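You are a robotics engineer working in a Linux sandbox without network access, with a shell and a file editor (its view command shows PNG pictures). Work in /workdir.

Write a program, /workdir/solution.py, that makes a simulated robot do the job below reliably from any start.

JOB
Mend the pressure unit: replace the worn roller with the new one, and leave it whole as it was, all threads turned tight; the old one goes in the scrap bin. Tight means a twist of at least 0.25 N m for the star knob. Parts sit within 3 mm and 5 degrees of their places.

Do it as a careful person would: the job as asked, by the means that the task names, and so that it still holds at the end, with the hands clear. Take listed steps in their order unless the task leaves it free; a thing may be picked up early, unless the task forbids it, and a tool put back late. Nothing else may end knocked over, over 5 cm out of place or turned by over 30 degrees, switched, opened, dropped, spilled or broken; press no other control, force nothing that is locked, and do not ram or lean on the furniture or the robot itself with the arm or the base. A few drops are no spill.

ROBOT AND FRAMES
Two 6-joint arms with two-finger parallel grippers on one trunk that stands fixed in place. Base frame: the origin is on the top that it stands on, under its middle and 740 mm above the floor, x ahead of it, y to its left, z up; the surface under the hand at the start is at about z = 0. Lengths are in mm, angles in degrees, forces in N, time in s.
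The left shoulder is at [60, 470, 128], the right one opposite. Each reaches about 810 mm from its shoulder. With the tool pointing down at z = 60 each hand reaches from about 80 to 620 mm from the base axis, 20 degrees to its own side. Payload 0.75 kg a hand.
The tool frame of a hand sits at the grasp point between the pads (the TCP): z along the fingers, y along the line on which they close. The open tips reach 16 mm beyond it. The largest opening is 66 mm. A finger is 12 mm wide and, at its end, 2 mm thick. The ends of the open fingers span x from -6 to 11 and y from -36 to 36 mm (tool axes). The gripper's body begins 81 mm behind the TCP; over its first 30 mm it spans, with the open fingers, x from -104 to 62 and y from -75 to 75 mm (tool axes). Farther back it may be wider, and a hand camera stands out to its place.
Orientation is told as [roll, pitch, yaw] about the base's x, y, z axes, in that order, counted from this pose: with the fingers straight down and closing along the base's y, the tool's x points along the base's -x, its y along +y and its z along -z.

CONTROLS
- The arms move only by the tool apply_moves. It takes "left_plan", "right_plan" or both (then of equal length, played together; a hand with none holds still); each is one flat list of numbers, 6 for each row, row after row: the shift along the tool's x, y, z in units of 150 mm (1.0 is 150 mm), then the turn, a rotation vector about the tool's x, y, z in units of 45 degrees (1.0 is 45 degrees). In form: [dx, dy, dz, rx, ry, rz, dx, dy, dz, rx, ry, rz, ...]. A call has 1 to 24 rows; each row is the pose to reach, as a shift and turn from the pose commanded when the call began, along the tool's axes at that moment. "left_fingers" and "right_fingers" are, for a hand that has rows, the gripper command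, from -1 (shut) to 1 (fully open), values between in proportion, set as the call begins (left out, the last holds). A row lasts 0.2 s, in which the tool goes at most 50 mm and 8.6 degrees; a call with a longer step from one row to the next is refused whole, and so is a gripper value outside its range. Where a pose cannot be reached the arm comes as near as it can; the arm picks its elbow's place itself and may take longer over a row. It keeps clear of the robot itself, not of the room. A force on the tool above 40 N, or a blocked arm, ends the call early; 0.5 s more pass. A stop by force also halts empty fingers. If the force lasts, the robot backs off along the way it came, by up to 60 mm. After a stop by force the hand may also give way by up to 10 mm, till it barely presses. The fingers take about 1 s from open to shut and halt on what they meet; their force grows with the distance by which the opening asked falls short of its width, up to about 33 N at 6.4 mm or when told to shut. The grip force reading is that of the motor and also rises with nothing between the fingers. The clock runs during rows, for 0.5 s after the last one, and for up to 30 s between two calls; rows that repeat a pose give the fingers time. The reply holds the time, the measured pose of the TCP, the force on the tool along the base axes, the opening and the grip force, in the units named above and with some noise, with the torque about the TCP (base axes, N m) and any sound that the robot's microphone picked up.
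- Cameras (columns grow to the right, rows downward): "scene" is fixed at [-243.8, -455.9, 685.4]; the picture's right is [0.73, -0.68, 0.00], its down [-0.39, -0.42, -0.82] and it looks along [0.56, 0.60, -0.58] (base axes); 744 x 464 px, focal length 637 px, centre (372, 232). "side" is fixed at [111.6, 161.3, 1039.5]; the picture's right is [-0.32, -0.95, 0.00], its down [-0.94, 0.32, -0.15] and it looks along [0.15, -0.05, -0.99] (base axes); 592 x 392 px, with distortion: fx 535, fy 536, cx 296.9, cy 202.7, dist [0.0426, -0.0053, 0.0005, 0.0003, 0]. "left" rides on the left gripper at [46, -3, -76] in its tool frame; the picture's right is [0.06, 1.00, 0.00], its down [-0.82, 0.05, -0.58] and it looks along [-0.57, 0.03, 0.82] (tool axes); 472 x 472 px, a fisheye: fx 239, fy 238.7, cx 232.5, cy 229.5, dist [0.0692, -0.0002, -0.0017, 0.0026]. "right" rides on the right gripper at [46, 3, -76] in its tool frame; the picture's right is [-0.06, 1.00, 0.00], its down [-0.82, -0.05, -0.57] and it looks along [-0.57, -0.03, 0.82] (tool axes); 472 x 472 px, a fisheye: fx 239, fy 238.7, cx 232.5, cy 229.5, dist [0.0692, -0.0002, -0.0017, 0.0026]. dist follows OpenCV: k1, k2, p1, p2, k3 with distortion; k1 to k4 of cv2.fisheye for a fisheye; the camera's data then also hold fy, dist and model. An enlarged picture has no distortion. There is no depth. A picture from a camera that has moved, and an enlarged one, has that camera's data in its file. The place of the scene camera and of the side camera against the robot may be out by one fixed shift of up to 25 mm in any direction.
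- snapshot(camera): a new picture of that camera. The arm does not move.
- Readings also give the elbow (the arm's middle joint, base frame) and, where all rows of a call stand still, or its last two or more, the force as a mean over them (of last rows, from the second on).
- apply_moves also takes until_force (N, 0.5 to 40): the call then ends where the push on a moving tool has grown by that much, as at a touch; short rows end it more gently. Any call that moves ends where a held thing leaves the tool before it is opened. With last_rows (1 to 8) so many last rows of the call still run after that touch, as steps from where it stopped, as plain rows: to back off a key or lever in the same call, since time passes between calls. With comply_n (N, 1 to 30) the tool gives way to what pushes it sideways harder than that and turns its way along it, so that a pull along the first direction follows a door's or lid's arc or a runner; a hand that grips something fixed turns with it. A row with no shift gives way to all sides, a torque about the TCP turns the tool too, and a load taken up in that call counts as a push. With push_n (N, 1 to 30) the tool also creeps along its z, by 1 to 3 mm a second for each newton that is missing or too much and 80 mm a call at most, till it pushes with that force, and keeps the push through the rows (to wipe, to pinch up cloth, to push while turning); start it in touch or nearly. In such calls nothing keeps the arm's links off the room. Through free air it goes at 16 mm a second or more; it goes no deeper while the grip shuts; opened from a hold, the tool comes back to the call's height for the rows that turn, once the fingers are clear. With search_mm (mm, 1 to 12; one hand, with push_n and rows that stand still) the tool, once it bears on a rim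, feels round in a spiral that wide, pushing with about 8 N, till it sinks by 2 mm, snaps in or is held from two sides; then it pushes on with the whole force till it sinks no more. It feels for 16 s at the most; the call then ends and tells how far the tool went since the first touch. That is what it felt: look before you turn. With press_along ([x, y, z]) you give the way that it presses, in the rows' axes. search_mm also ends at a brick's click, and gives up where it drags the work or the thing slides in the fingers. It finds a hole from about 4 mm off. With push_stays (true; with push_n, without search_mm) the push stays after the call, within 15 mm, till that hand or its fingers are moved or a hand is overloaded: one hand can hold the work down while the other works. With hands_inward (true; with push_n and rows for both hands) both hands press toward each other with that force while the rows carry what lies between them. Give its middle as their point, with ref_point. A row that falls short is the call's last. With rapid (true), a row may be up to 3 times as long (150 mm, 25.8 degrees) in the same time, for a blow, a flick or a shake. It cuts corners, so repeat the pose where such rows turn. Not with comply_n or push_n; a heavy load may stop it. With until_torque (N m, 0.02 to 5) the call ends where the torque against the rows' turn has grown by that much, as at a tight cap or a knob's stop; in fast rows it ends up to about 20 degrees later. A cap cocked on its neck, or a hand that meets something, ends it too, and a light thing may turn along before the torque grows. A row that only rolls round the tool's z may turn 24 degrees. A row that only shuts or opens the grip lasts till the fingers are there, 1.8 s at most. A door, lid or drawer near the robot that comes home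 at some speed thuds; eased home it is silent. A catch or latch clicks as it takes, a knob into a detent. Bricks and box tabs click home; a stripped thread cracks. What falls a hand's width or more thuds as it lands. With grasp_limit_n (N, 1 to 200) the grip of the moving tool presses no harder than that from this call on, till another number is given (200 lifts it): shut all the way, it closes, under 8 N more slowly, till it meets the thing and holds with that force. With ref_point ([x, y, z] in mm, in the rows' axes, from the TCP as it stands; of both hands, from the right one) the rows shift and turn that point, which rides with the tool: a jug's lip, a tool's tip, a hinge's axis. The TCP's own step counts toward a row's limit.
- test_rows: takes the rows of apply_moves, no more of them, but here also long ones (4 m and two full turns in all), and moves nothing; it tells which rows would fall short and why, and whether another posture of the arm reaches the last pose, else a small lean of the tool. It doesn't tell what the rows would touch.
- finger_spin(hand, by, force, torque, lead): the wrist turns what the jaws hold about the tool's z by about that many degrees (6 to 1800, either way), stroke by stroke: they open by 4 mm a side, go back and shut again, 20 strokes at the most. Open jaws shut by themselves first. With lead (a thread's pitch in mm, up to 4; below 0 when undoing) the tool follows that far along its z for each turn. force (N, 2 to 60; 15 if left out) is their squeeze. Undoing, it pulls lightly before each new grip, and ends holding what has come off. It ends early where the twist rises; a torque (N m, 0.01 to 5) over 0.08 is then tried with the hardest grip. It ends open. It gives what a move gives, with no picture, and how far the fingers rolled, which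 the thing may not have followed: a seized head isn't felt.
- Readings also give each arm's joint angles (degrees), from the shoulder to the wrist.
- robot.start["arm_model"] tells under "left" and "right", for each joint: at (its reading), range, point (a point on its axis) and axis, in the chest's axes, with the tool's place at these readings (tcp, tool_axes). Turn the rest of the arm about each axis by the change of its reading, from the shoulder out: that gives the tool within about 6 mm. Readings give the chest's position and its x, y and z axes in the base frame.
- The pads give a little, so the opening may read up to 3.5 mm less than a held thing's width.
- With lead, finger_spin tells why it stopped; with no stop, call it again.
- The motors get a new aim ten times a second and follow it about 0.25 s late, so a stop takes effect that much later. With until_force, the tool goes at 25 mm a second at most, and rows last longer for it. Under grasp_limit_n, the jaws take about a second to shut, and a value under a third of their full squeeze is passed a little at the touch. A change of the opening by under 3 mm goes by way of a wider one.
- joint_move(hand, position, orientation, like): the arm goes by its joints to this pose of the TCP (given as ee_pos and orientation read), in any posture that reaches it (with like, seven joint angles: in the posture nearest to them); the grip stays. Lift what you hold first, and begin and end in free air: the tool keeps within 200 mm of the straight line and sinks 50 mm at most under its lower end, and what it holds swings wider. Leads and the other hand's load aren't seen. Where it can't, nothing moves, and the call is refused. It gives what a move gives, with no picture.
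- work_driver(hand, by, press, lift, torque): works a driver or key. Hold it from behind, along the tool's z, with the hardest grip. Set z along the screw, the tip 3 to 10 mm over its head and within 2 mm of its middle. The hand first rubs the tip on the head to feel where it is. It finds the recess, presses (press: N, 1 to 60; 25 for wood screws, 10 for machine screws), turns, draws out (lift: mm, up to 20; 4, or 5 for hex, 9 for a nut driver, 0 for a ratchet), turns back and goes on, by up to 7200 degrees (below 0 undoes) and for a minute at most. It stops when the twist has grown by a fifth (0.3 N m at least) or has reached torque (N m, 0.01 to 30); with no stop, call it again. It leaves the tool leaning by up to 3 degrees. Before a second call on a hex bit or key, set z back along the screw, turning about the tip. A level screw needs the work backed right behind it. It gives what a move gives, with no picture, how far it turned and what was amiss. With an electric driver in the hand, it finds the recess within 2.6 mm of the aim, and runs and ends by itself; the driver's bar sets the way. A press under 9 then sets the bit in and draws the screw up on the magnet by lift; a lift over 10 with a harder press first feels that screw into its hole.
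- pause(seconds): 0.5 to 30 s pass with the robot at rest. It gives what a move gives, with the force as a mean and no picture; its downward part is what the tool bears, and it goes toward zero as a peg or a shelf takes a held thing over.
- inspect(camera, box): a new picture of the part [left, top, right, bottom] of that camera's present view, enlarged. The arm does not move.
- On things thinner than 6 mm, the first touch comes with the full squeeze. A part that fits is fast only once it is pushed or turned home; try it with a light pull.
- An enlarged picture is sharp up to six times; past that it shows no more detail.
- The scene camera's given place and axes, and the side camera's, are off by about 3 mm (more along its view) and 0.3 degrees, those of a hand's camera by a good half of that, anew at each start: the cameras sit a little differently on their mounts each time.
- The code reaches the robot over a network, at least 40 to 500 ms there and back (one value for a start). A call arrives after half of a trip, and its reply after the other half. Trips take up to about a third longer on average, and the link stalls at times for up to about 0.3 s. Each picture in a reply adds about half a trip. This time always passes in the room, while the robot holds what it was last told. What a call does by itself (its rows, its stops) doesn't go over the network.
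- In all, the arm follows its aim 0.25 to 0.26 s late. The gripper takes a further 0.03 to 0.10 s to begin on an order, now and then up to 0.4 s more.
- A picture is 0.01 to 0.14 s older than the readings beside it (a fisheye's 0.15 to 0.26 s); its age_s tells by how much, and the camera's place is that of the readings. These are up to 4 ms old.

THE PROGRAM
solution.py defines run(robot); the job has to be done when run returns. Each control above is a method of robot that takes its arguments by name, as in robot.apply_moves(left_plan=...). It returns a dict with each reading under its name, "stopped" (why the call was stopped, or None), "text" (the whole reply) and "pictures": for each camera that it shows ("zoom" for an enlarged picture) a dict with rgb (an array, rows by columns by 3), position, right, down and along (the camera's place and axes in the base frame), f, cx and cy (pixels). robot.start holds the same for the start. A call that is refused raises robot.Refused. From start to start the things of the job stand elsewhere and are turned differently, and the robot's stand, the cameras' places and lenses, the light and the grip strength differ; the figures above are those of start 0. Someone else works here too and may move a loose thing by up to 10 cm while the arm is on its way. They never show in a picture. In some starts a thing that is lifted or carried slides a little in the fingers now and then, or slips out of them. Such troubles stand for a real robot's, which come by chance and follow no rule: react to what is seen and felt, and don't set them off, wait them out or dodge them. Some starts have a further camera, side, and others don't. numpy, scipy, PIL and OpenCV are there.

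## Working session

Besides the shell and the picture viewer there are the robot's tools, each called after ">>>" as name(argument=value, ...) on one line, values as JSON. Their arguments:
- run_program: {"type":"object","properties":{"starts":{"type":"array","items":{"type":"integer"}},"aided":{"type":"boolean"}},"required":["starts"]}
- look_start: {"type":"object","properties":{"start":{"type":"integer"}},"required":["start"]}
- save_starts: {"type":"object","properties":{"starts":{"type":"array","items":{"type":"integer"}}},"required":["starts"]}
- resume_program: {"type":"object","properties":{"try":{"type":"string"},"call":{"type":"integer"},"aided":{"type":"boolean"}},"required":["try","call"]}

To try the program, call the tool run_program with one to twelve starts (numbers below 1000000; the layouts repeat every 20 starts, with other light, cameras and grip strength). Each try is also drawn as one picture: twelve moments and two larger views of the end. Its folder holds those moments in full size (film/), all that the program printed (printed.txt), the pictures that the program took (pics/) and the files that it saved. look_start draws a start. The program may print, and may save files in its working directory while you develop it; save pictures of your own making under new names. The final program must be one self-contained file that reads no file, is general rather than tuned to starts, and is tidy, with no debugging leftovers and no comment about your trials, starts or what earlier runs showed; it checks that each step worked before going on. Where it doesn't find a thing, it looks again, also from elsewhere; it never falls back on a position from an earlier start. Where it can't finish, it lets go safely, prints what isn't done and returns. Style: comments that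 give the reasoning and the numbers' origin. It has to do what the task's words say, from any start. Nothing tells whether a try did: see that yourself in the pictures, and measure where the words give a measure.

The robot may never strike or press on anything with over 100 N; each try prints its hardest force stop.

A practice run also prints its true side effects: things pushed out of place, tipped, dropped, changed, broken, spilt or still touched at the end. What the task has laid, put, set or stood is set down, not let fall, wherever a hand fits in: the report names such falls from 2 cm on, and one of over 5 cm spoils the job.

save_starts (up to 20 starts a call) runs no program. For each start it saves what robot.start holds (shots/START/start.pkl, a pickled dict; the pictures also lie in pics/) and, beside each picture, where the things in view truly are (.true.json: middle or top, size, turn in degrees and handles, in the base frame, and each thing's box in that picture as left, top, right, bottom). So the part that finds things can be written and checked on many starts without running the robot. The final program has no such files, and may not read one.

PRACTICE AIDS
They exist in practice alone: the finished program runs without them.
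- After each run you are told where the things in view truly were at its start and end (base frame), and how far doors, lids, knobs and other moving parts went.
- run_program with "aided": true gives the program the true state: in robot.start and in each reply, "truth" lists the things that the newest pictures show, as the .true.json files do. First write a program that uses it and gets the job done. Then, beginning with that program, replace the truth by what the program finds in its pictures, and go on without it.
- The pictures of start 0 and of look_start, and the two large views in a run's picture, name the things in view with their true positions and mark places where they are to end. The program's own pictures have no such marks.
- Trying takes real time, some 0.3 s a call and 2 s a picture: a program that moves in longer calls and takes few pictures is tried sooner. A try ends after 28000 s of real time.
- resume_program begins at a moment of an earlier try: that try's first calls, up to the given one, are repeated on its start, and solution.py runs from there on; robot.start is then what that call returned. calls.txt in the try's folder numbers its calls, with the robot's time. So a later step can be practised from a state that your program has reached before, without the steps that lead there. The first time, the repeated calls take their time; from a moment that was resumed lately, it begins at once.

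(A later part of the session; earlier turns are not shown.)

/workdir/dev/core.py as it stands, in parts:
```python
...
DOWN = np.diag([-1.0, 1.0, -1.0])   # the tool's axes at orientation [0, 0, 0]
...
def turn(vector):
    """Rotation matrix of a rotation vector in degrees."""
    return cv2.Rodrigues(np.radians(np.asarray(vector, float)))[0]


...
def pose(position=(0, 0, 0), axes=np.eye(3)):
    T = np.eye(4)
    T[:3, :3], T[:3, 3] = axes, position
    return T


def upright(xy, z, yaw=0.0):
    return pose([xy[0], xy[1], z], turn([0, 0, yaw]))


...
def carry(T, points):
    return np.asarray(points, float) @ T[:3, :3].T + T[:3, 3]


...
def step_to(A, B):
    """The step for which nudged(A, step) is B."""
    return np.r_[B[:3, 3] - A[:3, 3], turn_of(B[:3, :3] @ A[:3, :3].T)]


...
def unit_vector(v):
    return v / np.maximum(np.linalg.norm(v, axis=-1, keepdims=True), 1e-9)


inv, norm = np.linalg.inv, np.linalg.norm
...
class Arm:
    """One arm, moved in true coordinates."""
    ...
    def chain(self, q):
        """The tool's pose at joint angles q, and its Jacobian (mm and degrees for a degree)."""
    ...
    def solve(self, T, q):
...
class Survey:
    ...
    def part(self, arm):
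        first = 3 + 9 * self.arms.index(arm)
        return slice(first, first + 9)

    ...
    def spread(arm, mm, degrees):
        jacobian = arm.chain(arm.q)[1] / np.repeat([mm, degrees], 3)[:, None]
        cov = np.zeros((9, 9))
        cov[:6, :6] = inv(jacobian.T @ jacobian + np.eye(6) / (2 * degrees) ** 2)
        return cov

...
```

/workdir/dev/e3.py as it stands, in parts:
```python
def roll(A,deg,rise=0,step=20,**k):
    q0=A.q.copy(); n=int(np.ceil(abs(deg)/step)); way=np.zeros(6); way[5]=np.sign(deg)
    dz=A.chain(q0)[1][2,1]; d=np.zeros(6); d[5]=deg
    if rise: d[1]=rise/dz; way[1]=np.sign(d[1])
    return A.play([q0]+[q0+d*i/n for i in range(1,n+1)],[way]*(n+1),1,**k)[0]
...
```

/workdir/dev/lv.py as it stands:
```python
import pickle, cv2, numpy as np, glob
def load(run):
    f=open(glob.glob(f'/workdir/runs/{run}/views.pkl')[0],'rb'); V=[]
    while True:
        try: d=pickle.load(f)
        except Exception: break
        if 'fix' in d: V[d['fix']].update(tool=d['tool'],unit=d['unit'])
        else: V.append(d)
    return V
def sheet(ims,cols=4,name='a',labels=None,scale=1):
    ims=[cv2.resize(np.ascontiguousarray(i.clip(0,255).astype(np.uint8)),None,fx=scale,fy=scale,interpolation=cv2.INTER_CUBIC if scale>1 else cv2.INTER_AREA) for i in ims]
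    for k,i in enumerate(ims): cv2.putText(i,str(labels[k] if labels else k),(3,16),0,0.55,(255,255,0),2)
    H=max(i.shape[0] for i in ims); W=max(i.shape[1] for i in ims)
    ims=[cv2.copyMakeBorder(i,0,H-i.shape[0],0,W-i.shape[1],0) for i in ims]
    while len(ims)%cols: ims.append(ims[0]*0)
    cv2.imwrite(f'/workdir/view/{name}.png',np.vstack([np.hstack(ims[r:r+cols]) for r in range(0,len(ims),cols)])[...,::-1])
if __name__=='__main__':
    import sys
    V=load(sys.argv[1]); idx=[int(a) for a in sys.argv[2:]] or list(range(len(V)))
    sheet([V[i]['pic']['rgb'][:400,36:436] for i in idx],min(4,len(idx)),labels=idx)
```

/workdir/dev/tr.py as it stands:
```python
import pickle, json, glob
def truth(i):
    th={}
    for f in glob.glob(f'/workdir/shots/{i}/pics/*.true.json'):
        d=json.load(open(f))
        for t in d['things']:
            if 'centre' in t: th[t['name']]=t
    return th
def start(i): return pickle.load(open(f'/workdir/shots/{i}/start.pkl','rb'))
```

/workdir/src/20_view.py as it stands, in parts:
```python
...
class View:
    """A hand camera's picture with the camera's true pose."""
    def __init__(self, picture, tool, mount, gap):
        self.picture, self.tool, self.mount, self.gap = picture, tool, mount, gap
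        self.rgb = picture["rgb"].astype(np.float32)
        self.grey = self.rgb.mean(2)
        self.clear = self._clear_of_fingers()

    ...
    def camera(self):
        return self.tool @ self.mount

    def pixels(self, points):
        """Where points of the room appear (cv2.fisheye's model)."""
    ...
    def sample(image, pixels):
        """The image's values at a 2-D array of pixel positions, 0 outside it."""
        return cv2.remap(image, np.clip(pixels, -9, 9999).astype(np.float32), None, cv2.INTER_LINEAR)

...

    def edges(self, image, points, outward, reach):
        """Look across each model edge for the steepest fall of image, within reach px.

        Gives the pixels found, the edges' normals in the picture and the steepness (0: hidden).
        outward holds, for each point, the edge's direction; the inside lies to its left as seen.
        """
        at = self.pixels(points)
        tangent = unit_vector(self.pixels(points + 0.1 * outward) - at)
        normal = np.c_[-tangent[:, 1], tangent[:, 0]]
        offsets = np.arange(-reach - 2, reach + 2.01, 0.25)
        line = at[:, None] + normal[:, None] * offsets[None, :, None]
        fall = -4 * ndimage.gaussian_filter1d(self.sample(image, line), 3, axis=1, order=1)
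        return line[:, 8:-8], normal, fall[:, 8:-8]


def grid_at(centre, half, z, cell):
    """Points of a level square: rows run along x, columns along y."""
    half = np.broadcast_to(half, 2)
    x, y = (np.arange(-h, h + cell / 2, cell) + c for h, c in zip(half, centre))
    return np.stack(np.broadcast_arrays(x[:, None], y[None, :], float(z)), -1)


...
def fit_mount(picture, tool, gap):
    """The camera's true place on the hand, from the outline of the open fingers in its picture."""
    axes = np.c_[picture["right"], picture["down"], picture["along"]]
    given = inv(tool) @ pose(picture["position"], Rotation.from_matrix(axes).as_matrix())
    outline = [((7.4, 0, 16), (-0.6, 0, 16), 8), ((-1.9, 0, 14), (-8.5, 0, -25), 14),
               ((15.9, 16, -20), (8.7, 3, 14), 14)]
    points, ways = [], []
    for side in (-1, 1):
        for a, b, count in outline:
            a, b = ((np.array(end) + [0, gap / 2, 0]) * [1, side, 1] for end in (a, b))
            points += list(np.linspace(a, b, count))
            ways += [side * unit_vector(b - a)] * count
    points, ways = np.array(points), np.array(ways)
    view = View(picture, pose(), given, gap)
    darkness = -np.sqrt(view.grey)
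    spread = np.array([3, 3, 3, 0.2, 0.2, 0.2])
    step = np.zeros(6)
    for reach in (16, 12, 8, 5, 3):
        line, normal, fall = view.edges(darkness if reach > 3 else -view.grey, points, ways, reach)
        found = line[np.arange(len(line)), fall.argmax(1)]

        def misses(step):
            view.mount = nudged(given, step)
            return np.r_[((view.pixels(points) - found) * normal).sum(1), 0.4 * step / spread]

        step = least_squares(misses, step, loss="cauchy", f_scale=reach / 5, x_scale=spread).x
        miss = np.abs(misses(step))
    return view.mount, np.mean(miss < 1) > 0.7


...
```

View /workdir/view/a.png

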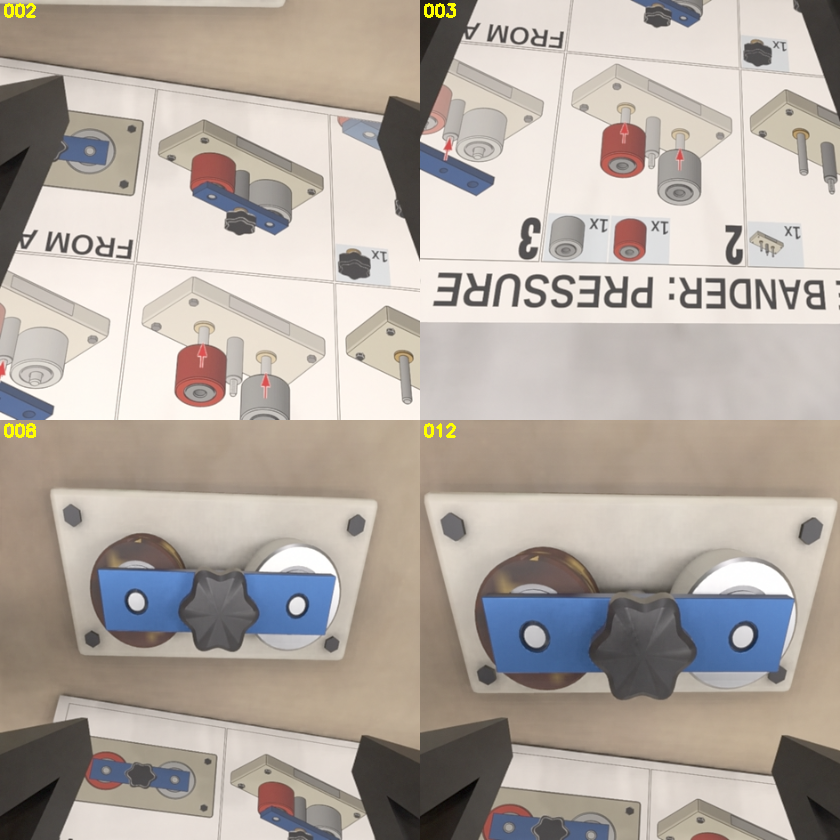

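```bash
cd /workdir && cat > src/25_parts.py <<'E'
# ---------------------------------------------------------------- parts

def ramp(value, zero, one):
    return np.clip((value - zero) / (one - zero), 0, 1)


def lathe(profile, count=72):
    """Rings of a turned body from (radius, height of its six lobes, z), bottom to top."""
    angle = np.linspace(0, 2 * np.pi, count, endpoint=False)
    return np.array([np.c_[(r + lobe * np.cos(6 * angle))[:, None] * np.c_[np.cos(angle), np.sin(angle)],
                           np.full(count, z)] for r, lobe, z in profile])


def block(half_x, half_y, half_z):
    """Rings of a box, with a point every 3 mm or so."""
    corners = np.array([[1, -1], [1, 1], [-1, 1], [-1, -1], [1, -1]]) * [half_x, half_y]
    ring = np.concatenate([np.linspace(a, b, round(norm(b - a) / 3), endpoint=False)
                           for a, b in zip(corners, corners[1:])])
    return np.array([np.c_[ring * scale, np.full(len(ring), z * half_z)]
                     for scale, z in ((0, -1), (1, -1), (1, 0), (1, 1), (0, 1))])


class Part:
    """A loose thing: its shape, its colour, and where it was seen last.

    Its frame lies in its middle, with z along its bore.
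    """

    def __init__(self, name, rings, colour):
        self.name, self.rings, self.colour = name, rings, colour
        self.pose = None
        after = np.roll(rings, -1, 1)
        self.faces = np.stack([rings[:-1], after[:-1], after[1:], rings[1:]], 2)
        self.normals = np.cross(after[1:] - rings[:-1], rings[1:] - after[:-1])

    def facing(self, view, T):
        eye = carry(inv(T), view.camera[:3, 3])
        return ((eye - self.faces.mean(2)) * self.normals).sum(-1) > 0

    def shadow(self, view, T):
        """The pixels that the part covers at pose T."""
        mask = np.zeros(view.grey.shape, np.uint8)
        for face in view.pixels(carry(T, self.faces[self.facing(view, T)])):
            cv2.fillConvexPoly(mask, (16 * face).round().astype(np.int32), 1, shift=4)
        return mask

    def outline(self, view, T):
        """Points of the part that lie on its outline, and the outward normals in the picture.

        An edge is on the outline if just one of its two faces is turned to the camera
        and no other piece of the part lies behind it.
        """
        front, rings = self.facing(view, T).astype(int), self.rings
        points, ways = [], []
        for a, b, sign in ((rings[1:-1], np.roll(rings, -1, 1)[1:-1], front[1:] - front[:-1]),
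                           (rings[:-1], rings[1:], np.roll(front, 1, 1) - front)):
            points.append((a + b)[sign != 0] / 2)
            ways.append((unit_vector(b - a) * sign[..., None])[sign != 0])
        points, ways = np.concatenate(points), np.concatenate(ways)
        at, normals = view.across(carry(T, points), ways @ T[:3, :3].T)
        outer = view.sample(self.shadow(view, T).astype(np.float32), (at + 2.5 * normals)[None])[0] < 0.5
        keep = outer & (view.sample(view.clear, at[None])[0] > 0.99)
        return points[keep], normals[keep], keep.sum() / max(outer.sum(), 1)

    def fit(self, view, guess, frame, spread, reach=8):
        """Move the outline onto the part's edges in the picture.

        spread tells how far the guess may be off, along and about the axes of frame.
        Gives the pose and the share of the visible outline that lies on such edges.
        """
        like = self.colour(view).astype(np.float32)
        posed = lambda z: frame @ pose(z[:3] * spread[:3], turn(z[3:] * spread[3:])) @ inv(frame) @ guess
        z, share = np.zeros(6), 0.0
        for reach in (reach, reach, reach / 2, 3, 2):
            points, normals, visible = self.outline(view, posed(z))
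            if visible < 0.25:
                return guess, 0.0
            line = search_lines(view.pixels(carry(posed(z), points)), normals, reach + 3)
            steep = norm(slope_along(view.sample(np.sqrt(view.rgb), line)), axis=-1)[:, 12:-12]
            likeness = ndimage.uniform_filter1d(view.sample(like, line), 5, axis=1)
            score = steep * (likeness[:, 3:-21] - likeness[:, 21:-3]) * view.sample(view.clear, line)[:, 12:-12]
            used = score.max(1) > 0.12
            found = line[np.arange(len(line)), score.argmax(1) + 12][used]

            def misses(z):
                off = ((view.pixels(carry(posed(z), points[used])) - found) * normals[used]).sum(1)
                return np.r_[off / (1 + (3 * off / reach) ** 2) ** 0.4, 2 * z]

            fit = least_squares(misses, z, method="lm", xtol=1e-3)
            z, share = fit.x, np.sum(np.abs(fit.fun[:-6]) < 0.65) / len(points)
        self.last = found, fit.fun[:-6]
        return posed(z), share


def red(view):
    return ramp(view.tint[..., 0], 0.3, 0.6) * ramp(view.tint[..., 1], -0.7, -0.4)


def blue(view):
    return ramp(view.tint[..., 1] - view.tint[..., 0], 0.2, 0.5)


def black(view):
    return ramp(np.abs(view.tint[..., 0] - view.tint[..., 1]), 0.4, 0.2) * ramp(view.light, 0.9, 0.45)


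def brown(view):
    return ramp(np.abs(view.tint[..., 0] - 0.25), 0.5, 0.3) * ramp(view.light, 0.9, 0.45)


E
python3 - <<'E'
import re
p='/workdir/src/20_view.py'; s=open(p).read()
a=s.index('    def edges('); b=s.index('def grid_at')
s=s[:a]+'''    def across(self, points, ways):
        """Pixels of points on edges that run along ways, and the edges' normals in the picture."""
        at = self.pixels(points)
        tangent = unit_vector(self.pixels(points + 0.1 * ways) - at)
        return at, np.c_[-tangent[:, 1], tangent[:, 0]]


def search_lines(at, normals, reach):
    """Pixel positions across each edge, four to a pixel, up to reach px either way."""
    return at[:, None] + normals[:, None] * np.arange(-reach, reach + 0.01, 0.25)[:, None]


def slope_along(samples):
    """Change for each pixel along search lines, smoothed over about a pixel against the grain."""
    return 4 * ndimage.gaussian_filter1d(samples, 3, axis=1, order=1)


'''+s[b:]
s=s.replace('''        line, normal, fall = view.edges(darkness if reach > 3 else -view.grey, points, ways, reach)
        found = line[np.arange(len(line)), fall.argmax(1)]
''','''        at, normal = view.across(points, ways)
        line = search_lines(at, normal, reach + 2)
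        rise = slope_along(view.sample(view.grey ** (0.5 if reach > 3 else 1), line))[:, 8:-8]
        found = line[np.arange(len(line)), rise.argmax(1) + 8]
''').replace("    darkness = -np.sqrt(view.grey)\n","")
s=s.replace('''        self.clear = self._clear''','''        soft = np.log(cv2.GaussianBlur(self.rgb, (0, 0), 0.8) + 8)
        self.tint = soft[..., [0, 2]] - soft[..., [1]]
        self.light = cv2.GaussianBlur(self.grey, (0, 0), 0.8) / 128
        self.clear = self._clear''')
open(p,'w').write(s)
E
cat src/*.py > dev/core.py
cat > dev/t3.py <<'E'
import sys,time; sys.path.insert(0,'dev')
from core import *
from lv import *
np.set_printoptions(precision=1,suppress=True,linewidth=200,floatmode='fixed')
def mk(d): return View(d['pic'],d['tool'],d['mount'],d['gap'])
def tp(d,name):
    c,y,t=d['truth'][name]; u=d['truth']['pressure unit base']
    return d['unit']@inv(upright(u[0],0,u[1]))@upright(c,c[2],y)
def draw(part,v,T,size=400):
    pts,_,_=part.outline(v,T); px=v.pixels(carry(T,pts)); c=(px.max(0)+px.min(0))/2; k=size/(np.ptp(px,axis=0).max()+20)
    M=np.array([[k,0,size/2-k*c[0]],[0,k,size/2-k*c[1]]]); im=cv2.warpAffine(255*(v.rgb/255)**.7,M,(size,size),flags=cv2.INTER_CUBIC).clip(0,255).astype(np.uint8)
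    for P,col in((part.last[0],(255,0,255)),(px,(0,255,0))):
        for p in P: cv2.circle(im,tuple((M@np.r_[p,1]).round().astype(int).tolist()),1,col,-1)
    return im
KN=lambda p=(19,2,-1.5,9.5): lathe([(0,0,-12.5),(9,0,-12.5),(9,0,p[2]-1),(p[0]-1,p[1],p[2]-1),(p[0],p[1],p[2]),(p[0],p[1],(p[2]+p[3])/2),(p[0],p[1],p[3]),(p[0]-2,p[1],p[3]+2),(0,0,12.5)])
RO=lambda p=(28,20,1.5): lathe([(0,0,-22.5),(p[0]-p[2],0,-p[1]-p[2])]+[(p[0],0,z) for z in np.linspace(-p[1],p[1],9)]+[(p[0]-p[2],0,p[1]+p[2]),(0,0,22.5)])
parts=dict(k=Part('star knob',KN(),black),p=Part('bridge plate',block(64,15,5),blue),n=Part('new roller',RO(),red),w=Part('worn roller',RO(),brown))
if __name__=='__main__':
  ims=[];lab=[]
  for run in sys.argv[1:]:
    V=load(run)
    for k,idx in dict(k=[1,2,3,4,5,7,8,21],p=[10,13,17,18],w=[22,25,28,29],n=[29,31,33,36]).items():
        for i in idx:
            d=V[i]; v=mk(d); P=parts[k]; g=tp(d,P.name); t0=time.time()
            T,sh=P.fit(v,g,pose(g[:3,3]),np.array([10,10,4,3,3,10.]))
            print(k,i,f'{sh:.2f} rms {P.last[1].std():.2f} {time.time()-t0:.2f}s',step_to(g,T),'in hand',(inv(v.tool)@T)[:3,3]); ims.append(draw(P,v,T,380)); lab.append(f'{k}{i}')
  sheet(ims,5,'a',lab)
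E
python3 dev/t3.py 006_start0
```

```text
k 1 0.95 rms 0.31 0.08s [ 0.2 -0.6 -0.2  0.1 -0.0 -0.2] in hand [-0.3  0.1 58.4]
k 2 0.96 rms 0.32 0.07s [ 0.1 -0.6 -0.0 -0.2  0.1 -0.1] in hand [-1.0  0.1 38.5]
k 3 0.89 rms 0.38 0.09s [ 0.2 -0.4  0.2 -0.7 -0.3  0.1] in hand [-0.5 -0.2  9.6]
k 4 0.91 rms 0.31 0.09s [-1.1  0.0 -1.0 -0.2  0.2 -0.4] in hand [-4.6  0.1  9.5]
k 5 0.98 rms 0.27 0.08s [-5.5 -0.4 -1.8 -0.2 -0.3 -0.0] in hand [-4.5  0.1  9.4]
k 7 0.86 rms 0.29 0.12s [-7.0 -0.1 -2.7  0.2 -0.0 -0.1] in hand [-3.1  0.1 12.7]
k 8 0.96 rms 0.24 0.09s [-6.0  0.1 -4.6 -0.2  0.0 -0.1] in hand [-1.3  1.1 67.4]
k 21 0.76 rms 0.39 0.10s [-0.1  2.1 -2.5 -0.6 -0.1 -0.1] in hand [-22.0 186.8 117.7]
p 10 0.97 rms 0.30 0.08s [ 0.0 -0.1 -0.4 -0.3  0.1 -0.3] in hand [-0.8 -1.8 40.8]
p 13 1.00 rms 0.27 0.08s [-0.0  0.3 -0.7  0.2  0.5 -0.0] in hand [ 0.2  0.2 12.9]
p 17 1.00 rms 0.24 0.07s [-1.5 -1.8  0.4 -0.5  0.2  0.2] in hand [ 0.2  0.1 13.3]
p 18 1.00 rms 0.19 0.07s [-0.7 -1.6  0.5 -0.6  0.0  0.2] in hand [ 0.6  0.2 65.9]
w 22 0.91 rms 0.16 0.07s [ 0.9  0.2 -0.8 -0.1 -0.7  0.4] in hand [-0.6  0.2 58.0]
w 25 1.00 rms 0.19 0.08s [-0.3  0.8 -0.7  0.2 -0.2 -1.2] in hand [-1.0  0.3 10.7]
w 28 0.66 rms 0.29 0.07s [-0.4  0.6 -1.0 -0.4 -0.3 -0.3] in hand [-1.7  0.4 10.5]
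w 29 0.65 rms 0.19 0.09s [ 0.8  0.8 -0.4 -0.3 -0.5 -0.0] in hand [-0.7 -1.8 57.5]
n 29 1.00 rms 0.12 0.07s [ 0.5  0.1 -0.9 -0.1 -0.3 -0.9] in hand [25.4 86.0 58.0]
n 31 1.00 rms 0.15 0.07s [ 0.1 -1.2  0.0 -0.5 -0.1  0.4] in hand [ 0.1 -0.5 57.2]
n 33 0.89 rms 0.32 0.09s [-0.4 -1.6  0.1 -0.4  0.1  0.1] in hand [0.3 0.1 8.9]
n 36 1.00 rms 0.16 0.06s [ 0.2  0.4  0.1 -0.4 -0.7 -0.7] in hand [0.2 0.3 9.2]
```

View /workdir/view/a.png

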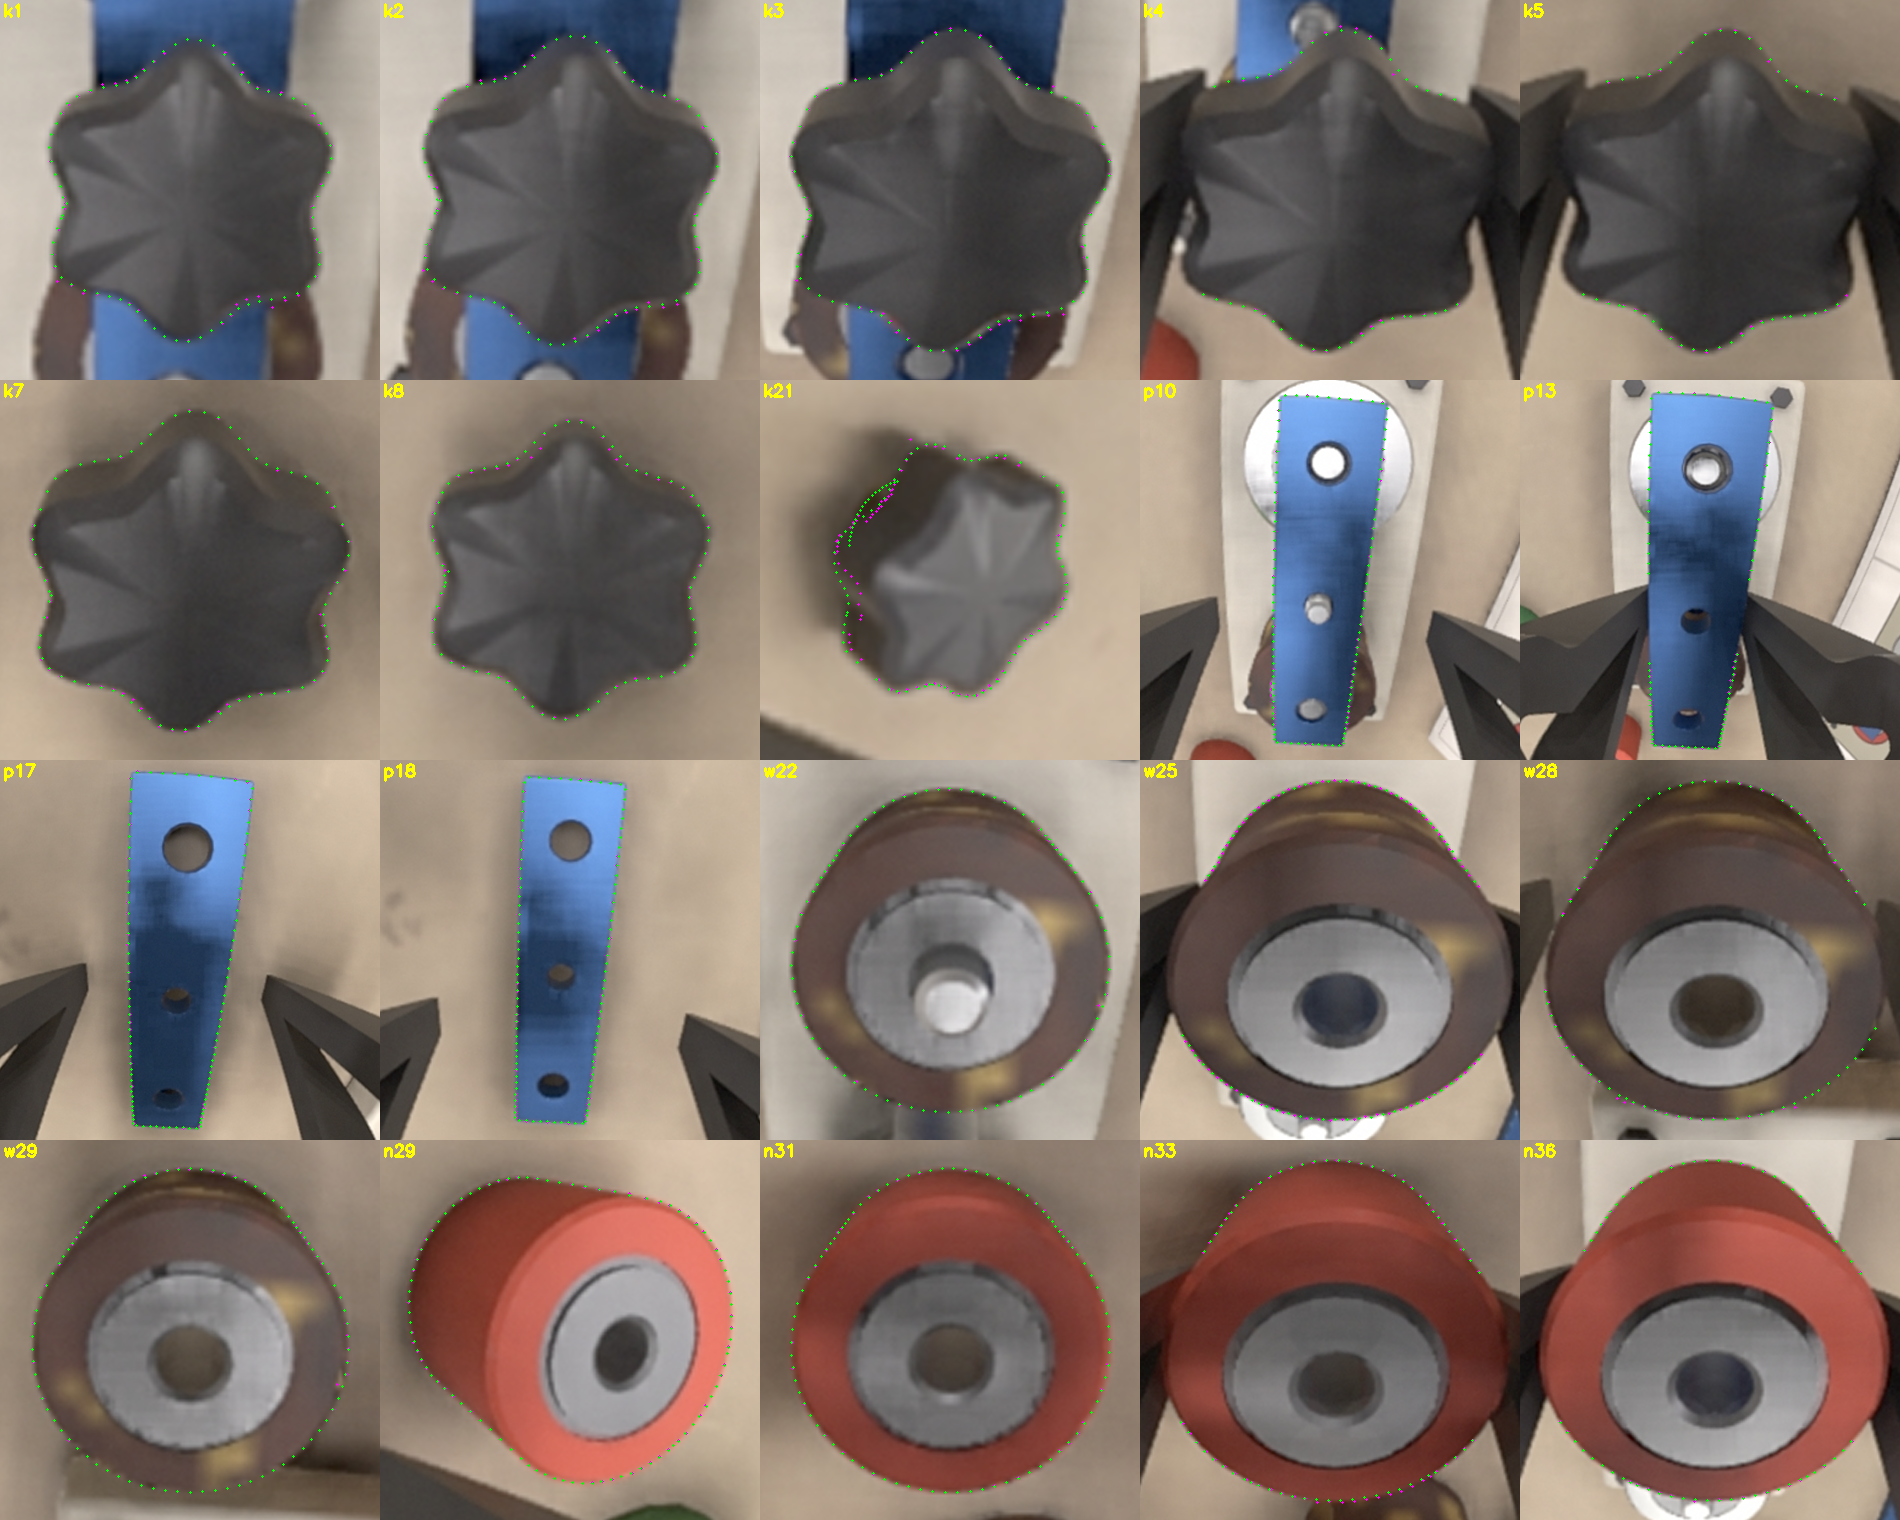

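```bash
cd /workdir && cat > dev/t4.py <<'E'
from t3 import *
from scipy.optimize import minimize
D=[]
for run,idx in (('006_start0',[1,2,3,5,7,8]),('006_start10',[1,2,3,5,7,8]),('006_start5',[1,2,3])):
    V=load(run); D+=[(i,mk(V[i]),tp(V[i],'star knob')) for i in idx]
def ev(p,show=False):
    P=Part('k',KN(p),black); c=0
    for i,v,g in D:
        T,sh=P.fit(v,g,pose(g[:3,3]),np.array([10,10,.3 if i<4 else 5,.5,.5,10.]))
        c+=np.mean(np.minimum(P.last[1]**2,.4))+(i<4)*0.02*(T[2,3]-96.5)**2
        if show: print(i,f'{sh:.2f} {P.last[1].std():.2f}',step_to(g,T),T[2,3].round(1))
    return c/len(D)
x0=np.array([19,2,-1.5,9.5])
r=minimize(ev,x0,method='Nelder-Mead',options=dict(maxfev=70,initial_simplex=np.vstack([x0,x0+np.diag([-.3,.3,.7,.7])]))); print(r.x.round(2).tolist(),r.fun,ev(x0)); ev(r.x,True)
E
python3 dev/t4.py
```

```text
[18.9, 2.04, -1.68, 10.01] 0.08277159237425452 0.0904309619173682
1 0.95 0.32 [ 0.2 -0.4 -0.0  0.0  0.0 -0.1] 96.0
2 0.97 0.31 [ 0.1 -0.4 -0.0 -0.0  0.0 -0.1] 96.0
3 0.92 0.35 [ 0.2 -0.4 -0.0 -0.0 -0.0  0.0] 96.0
5 0.96 0.28 [-5.5 -0.6 -2.4 -0.0 -0.0 -0.1] 30.6
7 0.84 0.28 [-7.0 -0.1 -3.1  0.0  0.0 -0.1] 9.9
8 0.94 0.27 [-6.0  0.2 -4.8 -0.0  0.0 -0.1] 8.2
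1 0.95 0.32 [ 0.1 -0.4 -0.0  0.0 -0.0 -0.5] 96.0
2 0.95 0.32 [ 0.2 -0.5 -0.0  0.0 -0.0 -0.1] 96.0
3 0.79 0.32 [ 0.2 -0.6  0.0 -0.0 -0.0  0.0] 96.0
5 0.70 0.19 [-5.8 -0.1  0.2 -0.0 -0.0 -0.0] 28.2
7 0.67 0.23 [-5.2  0.4 -0.2  0.0 -0.0 -0.0] 12.8
8 0.68 0.13 [-4.7  0.2 -0.8  0.0 -0.0 -0.1] 12.2
1 0.92 0.32 [ 0.2 -0.5 -0.0  0.0 -0.0 -0.4] 96.0
2 0.97 0.26 [ 0.2 -0.5  0.0 -0.0 -0.0 -0.0] 96.0
3 0.93 0.28 [ 0.3 -0.5  0.1 -0.0 -0.0 -0.0] 96.1
```

```bash
cd /workdir && cat > dev/t5.py <<'E'
import sys; sys.path.insert(0,'dev')
from core import *
from tr import *
np.set_printoptions(precision=1,suppress=True,linewidth=200)
class R: pass
r=R(); r.start=start(0); a=Arm(r,'left')
print(a.pivots,a.axes,a.limits,a.rest[:3,3],a.zero); print(norm(np.diff(a.pivots,axis=0),axis=1)); print(carry(inv(a.rest),a.pivots))
hand=lambda xy,z,yaw,t=0: upright(xy,z,yaw)@pose(axes=turn([0,t,0])@DOWN)
for d in (200,300,450,500,540,570,600,650,700):
  for z,t in((30,0),(130,0),(200,0),(30,-25),(130,-25),(30,-45),(30,45)):
    T=hand((60+d,470),z,0,t); q=a.solve(T,a.q); print(f'({z},{t}) j3 {q[2]:4.0f} j4 {q[3]:4.0f}' if norm(step_to(a.chain(q)[0],T))<1 else f'({z},{t})       --       ',end=' | ')
  print(d,q)
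for i in range(20):
    s=start(i); print(np.r_[s['left_ee_pos'],s['right_ee_pos'],s['arm_model']['left']['point'][1],s['chest position']].round(),end='')
    print()
E
python3 dev/t5.py
```

```text
[[ 60.  469.9  79.9]
 [ 60.  469.9 127.9]
 [100.3 438.  429.4]
 [256.4 314.5 449.1]
 [334.5 252.8 458.9]
 [333.5 253.6 354.2]] [[ 0.   0.  -1. ]
 [ 0.6  0.8  0. ]
 [ 0.6  0.8  0. ]
 [-0.8  0.6 -0.1]
 [ 0.6  0.8  0. ]
 [ 0.  -0.   1. ]] [[-175.  175.]
 [-104.   70.]
 [   2.  178.]
 [-175.  175.]
 [-105.  126.]
 [-175.  175.]] [332.7 254.3 259.2] [38.4 -1.6 85.9  0.  96.3 38.3]
[ 48.  305.8 200.  100.  104.7]
[[ 271.2  214.2  183.2]
 [ 271.6  214.6  135.2]
 [ 233.9  184.9 -166.9]
 [  77.9   61.6 -188.8]
 [  -0.1   -0.  -199.7]
 [  -0.     0.   -95. ]]
(30,0) j3  148 j4    0 | (130,0) j3  135 j4    0 | (200,0) j3  124 j4    0 | (30,-25) j3  164 j4    0 | (130,-25) j3  149 j4    0 | (30,-45) j3  177 j4   -1 | (30,45) j3  122 j4   -0 | 200 [ -0.   17.  122.   -0.   86.1  -0.1]
(30,0) j3  128 j4    0 | (130,0) j3  118 j4    0 | (200,0) j3  107 j4    0 | (30,-25) j3  146 j4    0 | (130,-25) j3  136 j4    0 | (30,-45) j3  160 j4   -0 | (30,45) j3   97 j4   -0 | 300 [-0.  30.7 97.2 -0.  97.2 -0.1]
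(30,0) j3   92 j4    0 | (130,0) j3   82 j4    0 | (200,0) j3   71 j4    0 | (30,-25) j3  115 j4    0 | (130,-25) j3  106 j4    0 | (30,-45) j3  129 j4   -0 | (30,45) j3   35 j4   -0 | 450 [ -0.   62.8  35.   -0.  127.2  -0.1]
(30,0) j3   76 j4    0 | (130,0) j3   65 j4    0 | (200,0) j3   51 j4    0 | (30,-25) j3  102 j4    0 | (130,-25) j3   94 j4    0 | (30,-45) j3  118 j4   -0 | (30,45)       --        | 500 [ -0.   81.1  -1.6  -0.  144.8  -0.1]
(30,0) j3   61 j4    0 | (130,0) j3   47 j4    0 | (200,0) j3   19 j4    0 | (30,-25) j3   92 j4    0 | (130,-25) j3   83 j4    0 | (30,-45) j3  108 j4    0 | (30,45)       --        | 540 [  0.   83.   -5.9   0.  145.2  -0.1]
(30,0) j3   45 j4    0 | (130,0) j3   18 j4    0 | (200,0)       --        | (30,-25) j3   82 j4    0 | (130,-25) j3   73 j4    0 | (30,-45) j3  101 j4    0 | (30,45)       --        | 570 [ -0.   82.9  -6.5   0.  142.3  -0. ]
(30,0)       --        | (130,0)       --        | (200,0)       --        | (30,-25) j3   72 j4    0 | (130,-25) j3   62 j4    0 | (30,-45) j3   92 j4    0 | (30,45)       --        | 600 [  0.1  65.5  28.7   0.1 125.1   0. ]
(30,0)       --        | (130,0)       --        | (200,0)       --        | (30,-25) j3   50 j4    0 | (130,-25) j3   33 j4    0 | (30,-45) j3   76 j4    0 | (30,45)       --        | 650 [  0.3  67.4  24.9   0.2 127.2   0.1]
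(30,0)       --        | (130,0)       --        | (200,0)       --        | (30,-25)       --        | (130,-25)       --        | (30,-45) j3   56 j4    0 | (30,45)       --        | 700 [  0.6  68.5  21.7   0.3 127.4   0.2]
[333. 254. 259. 346. -78. 258.  60. 470.   0.   0.  -0. 128.]
[ 328.  134.  259.  327. -138.  259.   60.  470.    0.    0.    0.  128.]
[ 274.   98.  288.  296. -195.  295.   60.  470.    0.   -0.    0.  128.]
[302. 185. 260. 275. -93. 287.  60. 470.   0.  -0.   0. 128.]
[289. 206. 312. 278. -83. 287.  60. 470.   0.   0.  -0. 128.]
[ 313.  167.  260.  338. -107.  258.   60.  470.    0.   -0.   -0.  128.]
[317. 159. 259. 273. -99. 296.  60. 470.   0.  -0.  -0. 128.]
[348. 233. 259. 350. -62. 258.  60. 470.   0.   0.   0. 128.]
[ 318.  155.  293.  310. -172.  260.   60.  470.    0.    0.    0.  128.]
[307. 177. 260. 281. -75. 299.  60. 470.   0.   0.  -0. 128.]
[308. 176. 260. 281. -72. 285.  60. 470.   0.   0.   0. 128.]
[298. 191. 259. 347. -73. 259.  60. 470.   0.  -0.   0. 128.]
[317. 273. 305. 347. -76. 257.  60. 470.   0.   0.  -0. 128.]
[311. 170. 260. 350. -59. 258.  60. 470.   0.   0.  -0. 128.]
[290. 204. 286. 341. -97. 258.  60. 470.   0.   0.  -0. 128.]
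[ 304.  183.  259.  322. -148.  259.   60.  470.    0.    0.   -0.  128.]
[312. 169. 300. 341. -95. 258.  60. 470.   0.   0.  -0. 128.]
[ 319.  156.  259.  331. -124.  259.   60.  470.    0.    0.   -0.  128.]
[337. 249. 260. 288. -40. 258.  60. 470.   0.  -0.   0. 128.]
[304. 182. 260. 344. -89. 258.  60. 470.   0.   0.  -0. 128.]
```

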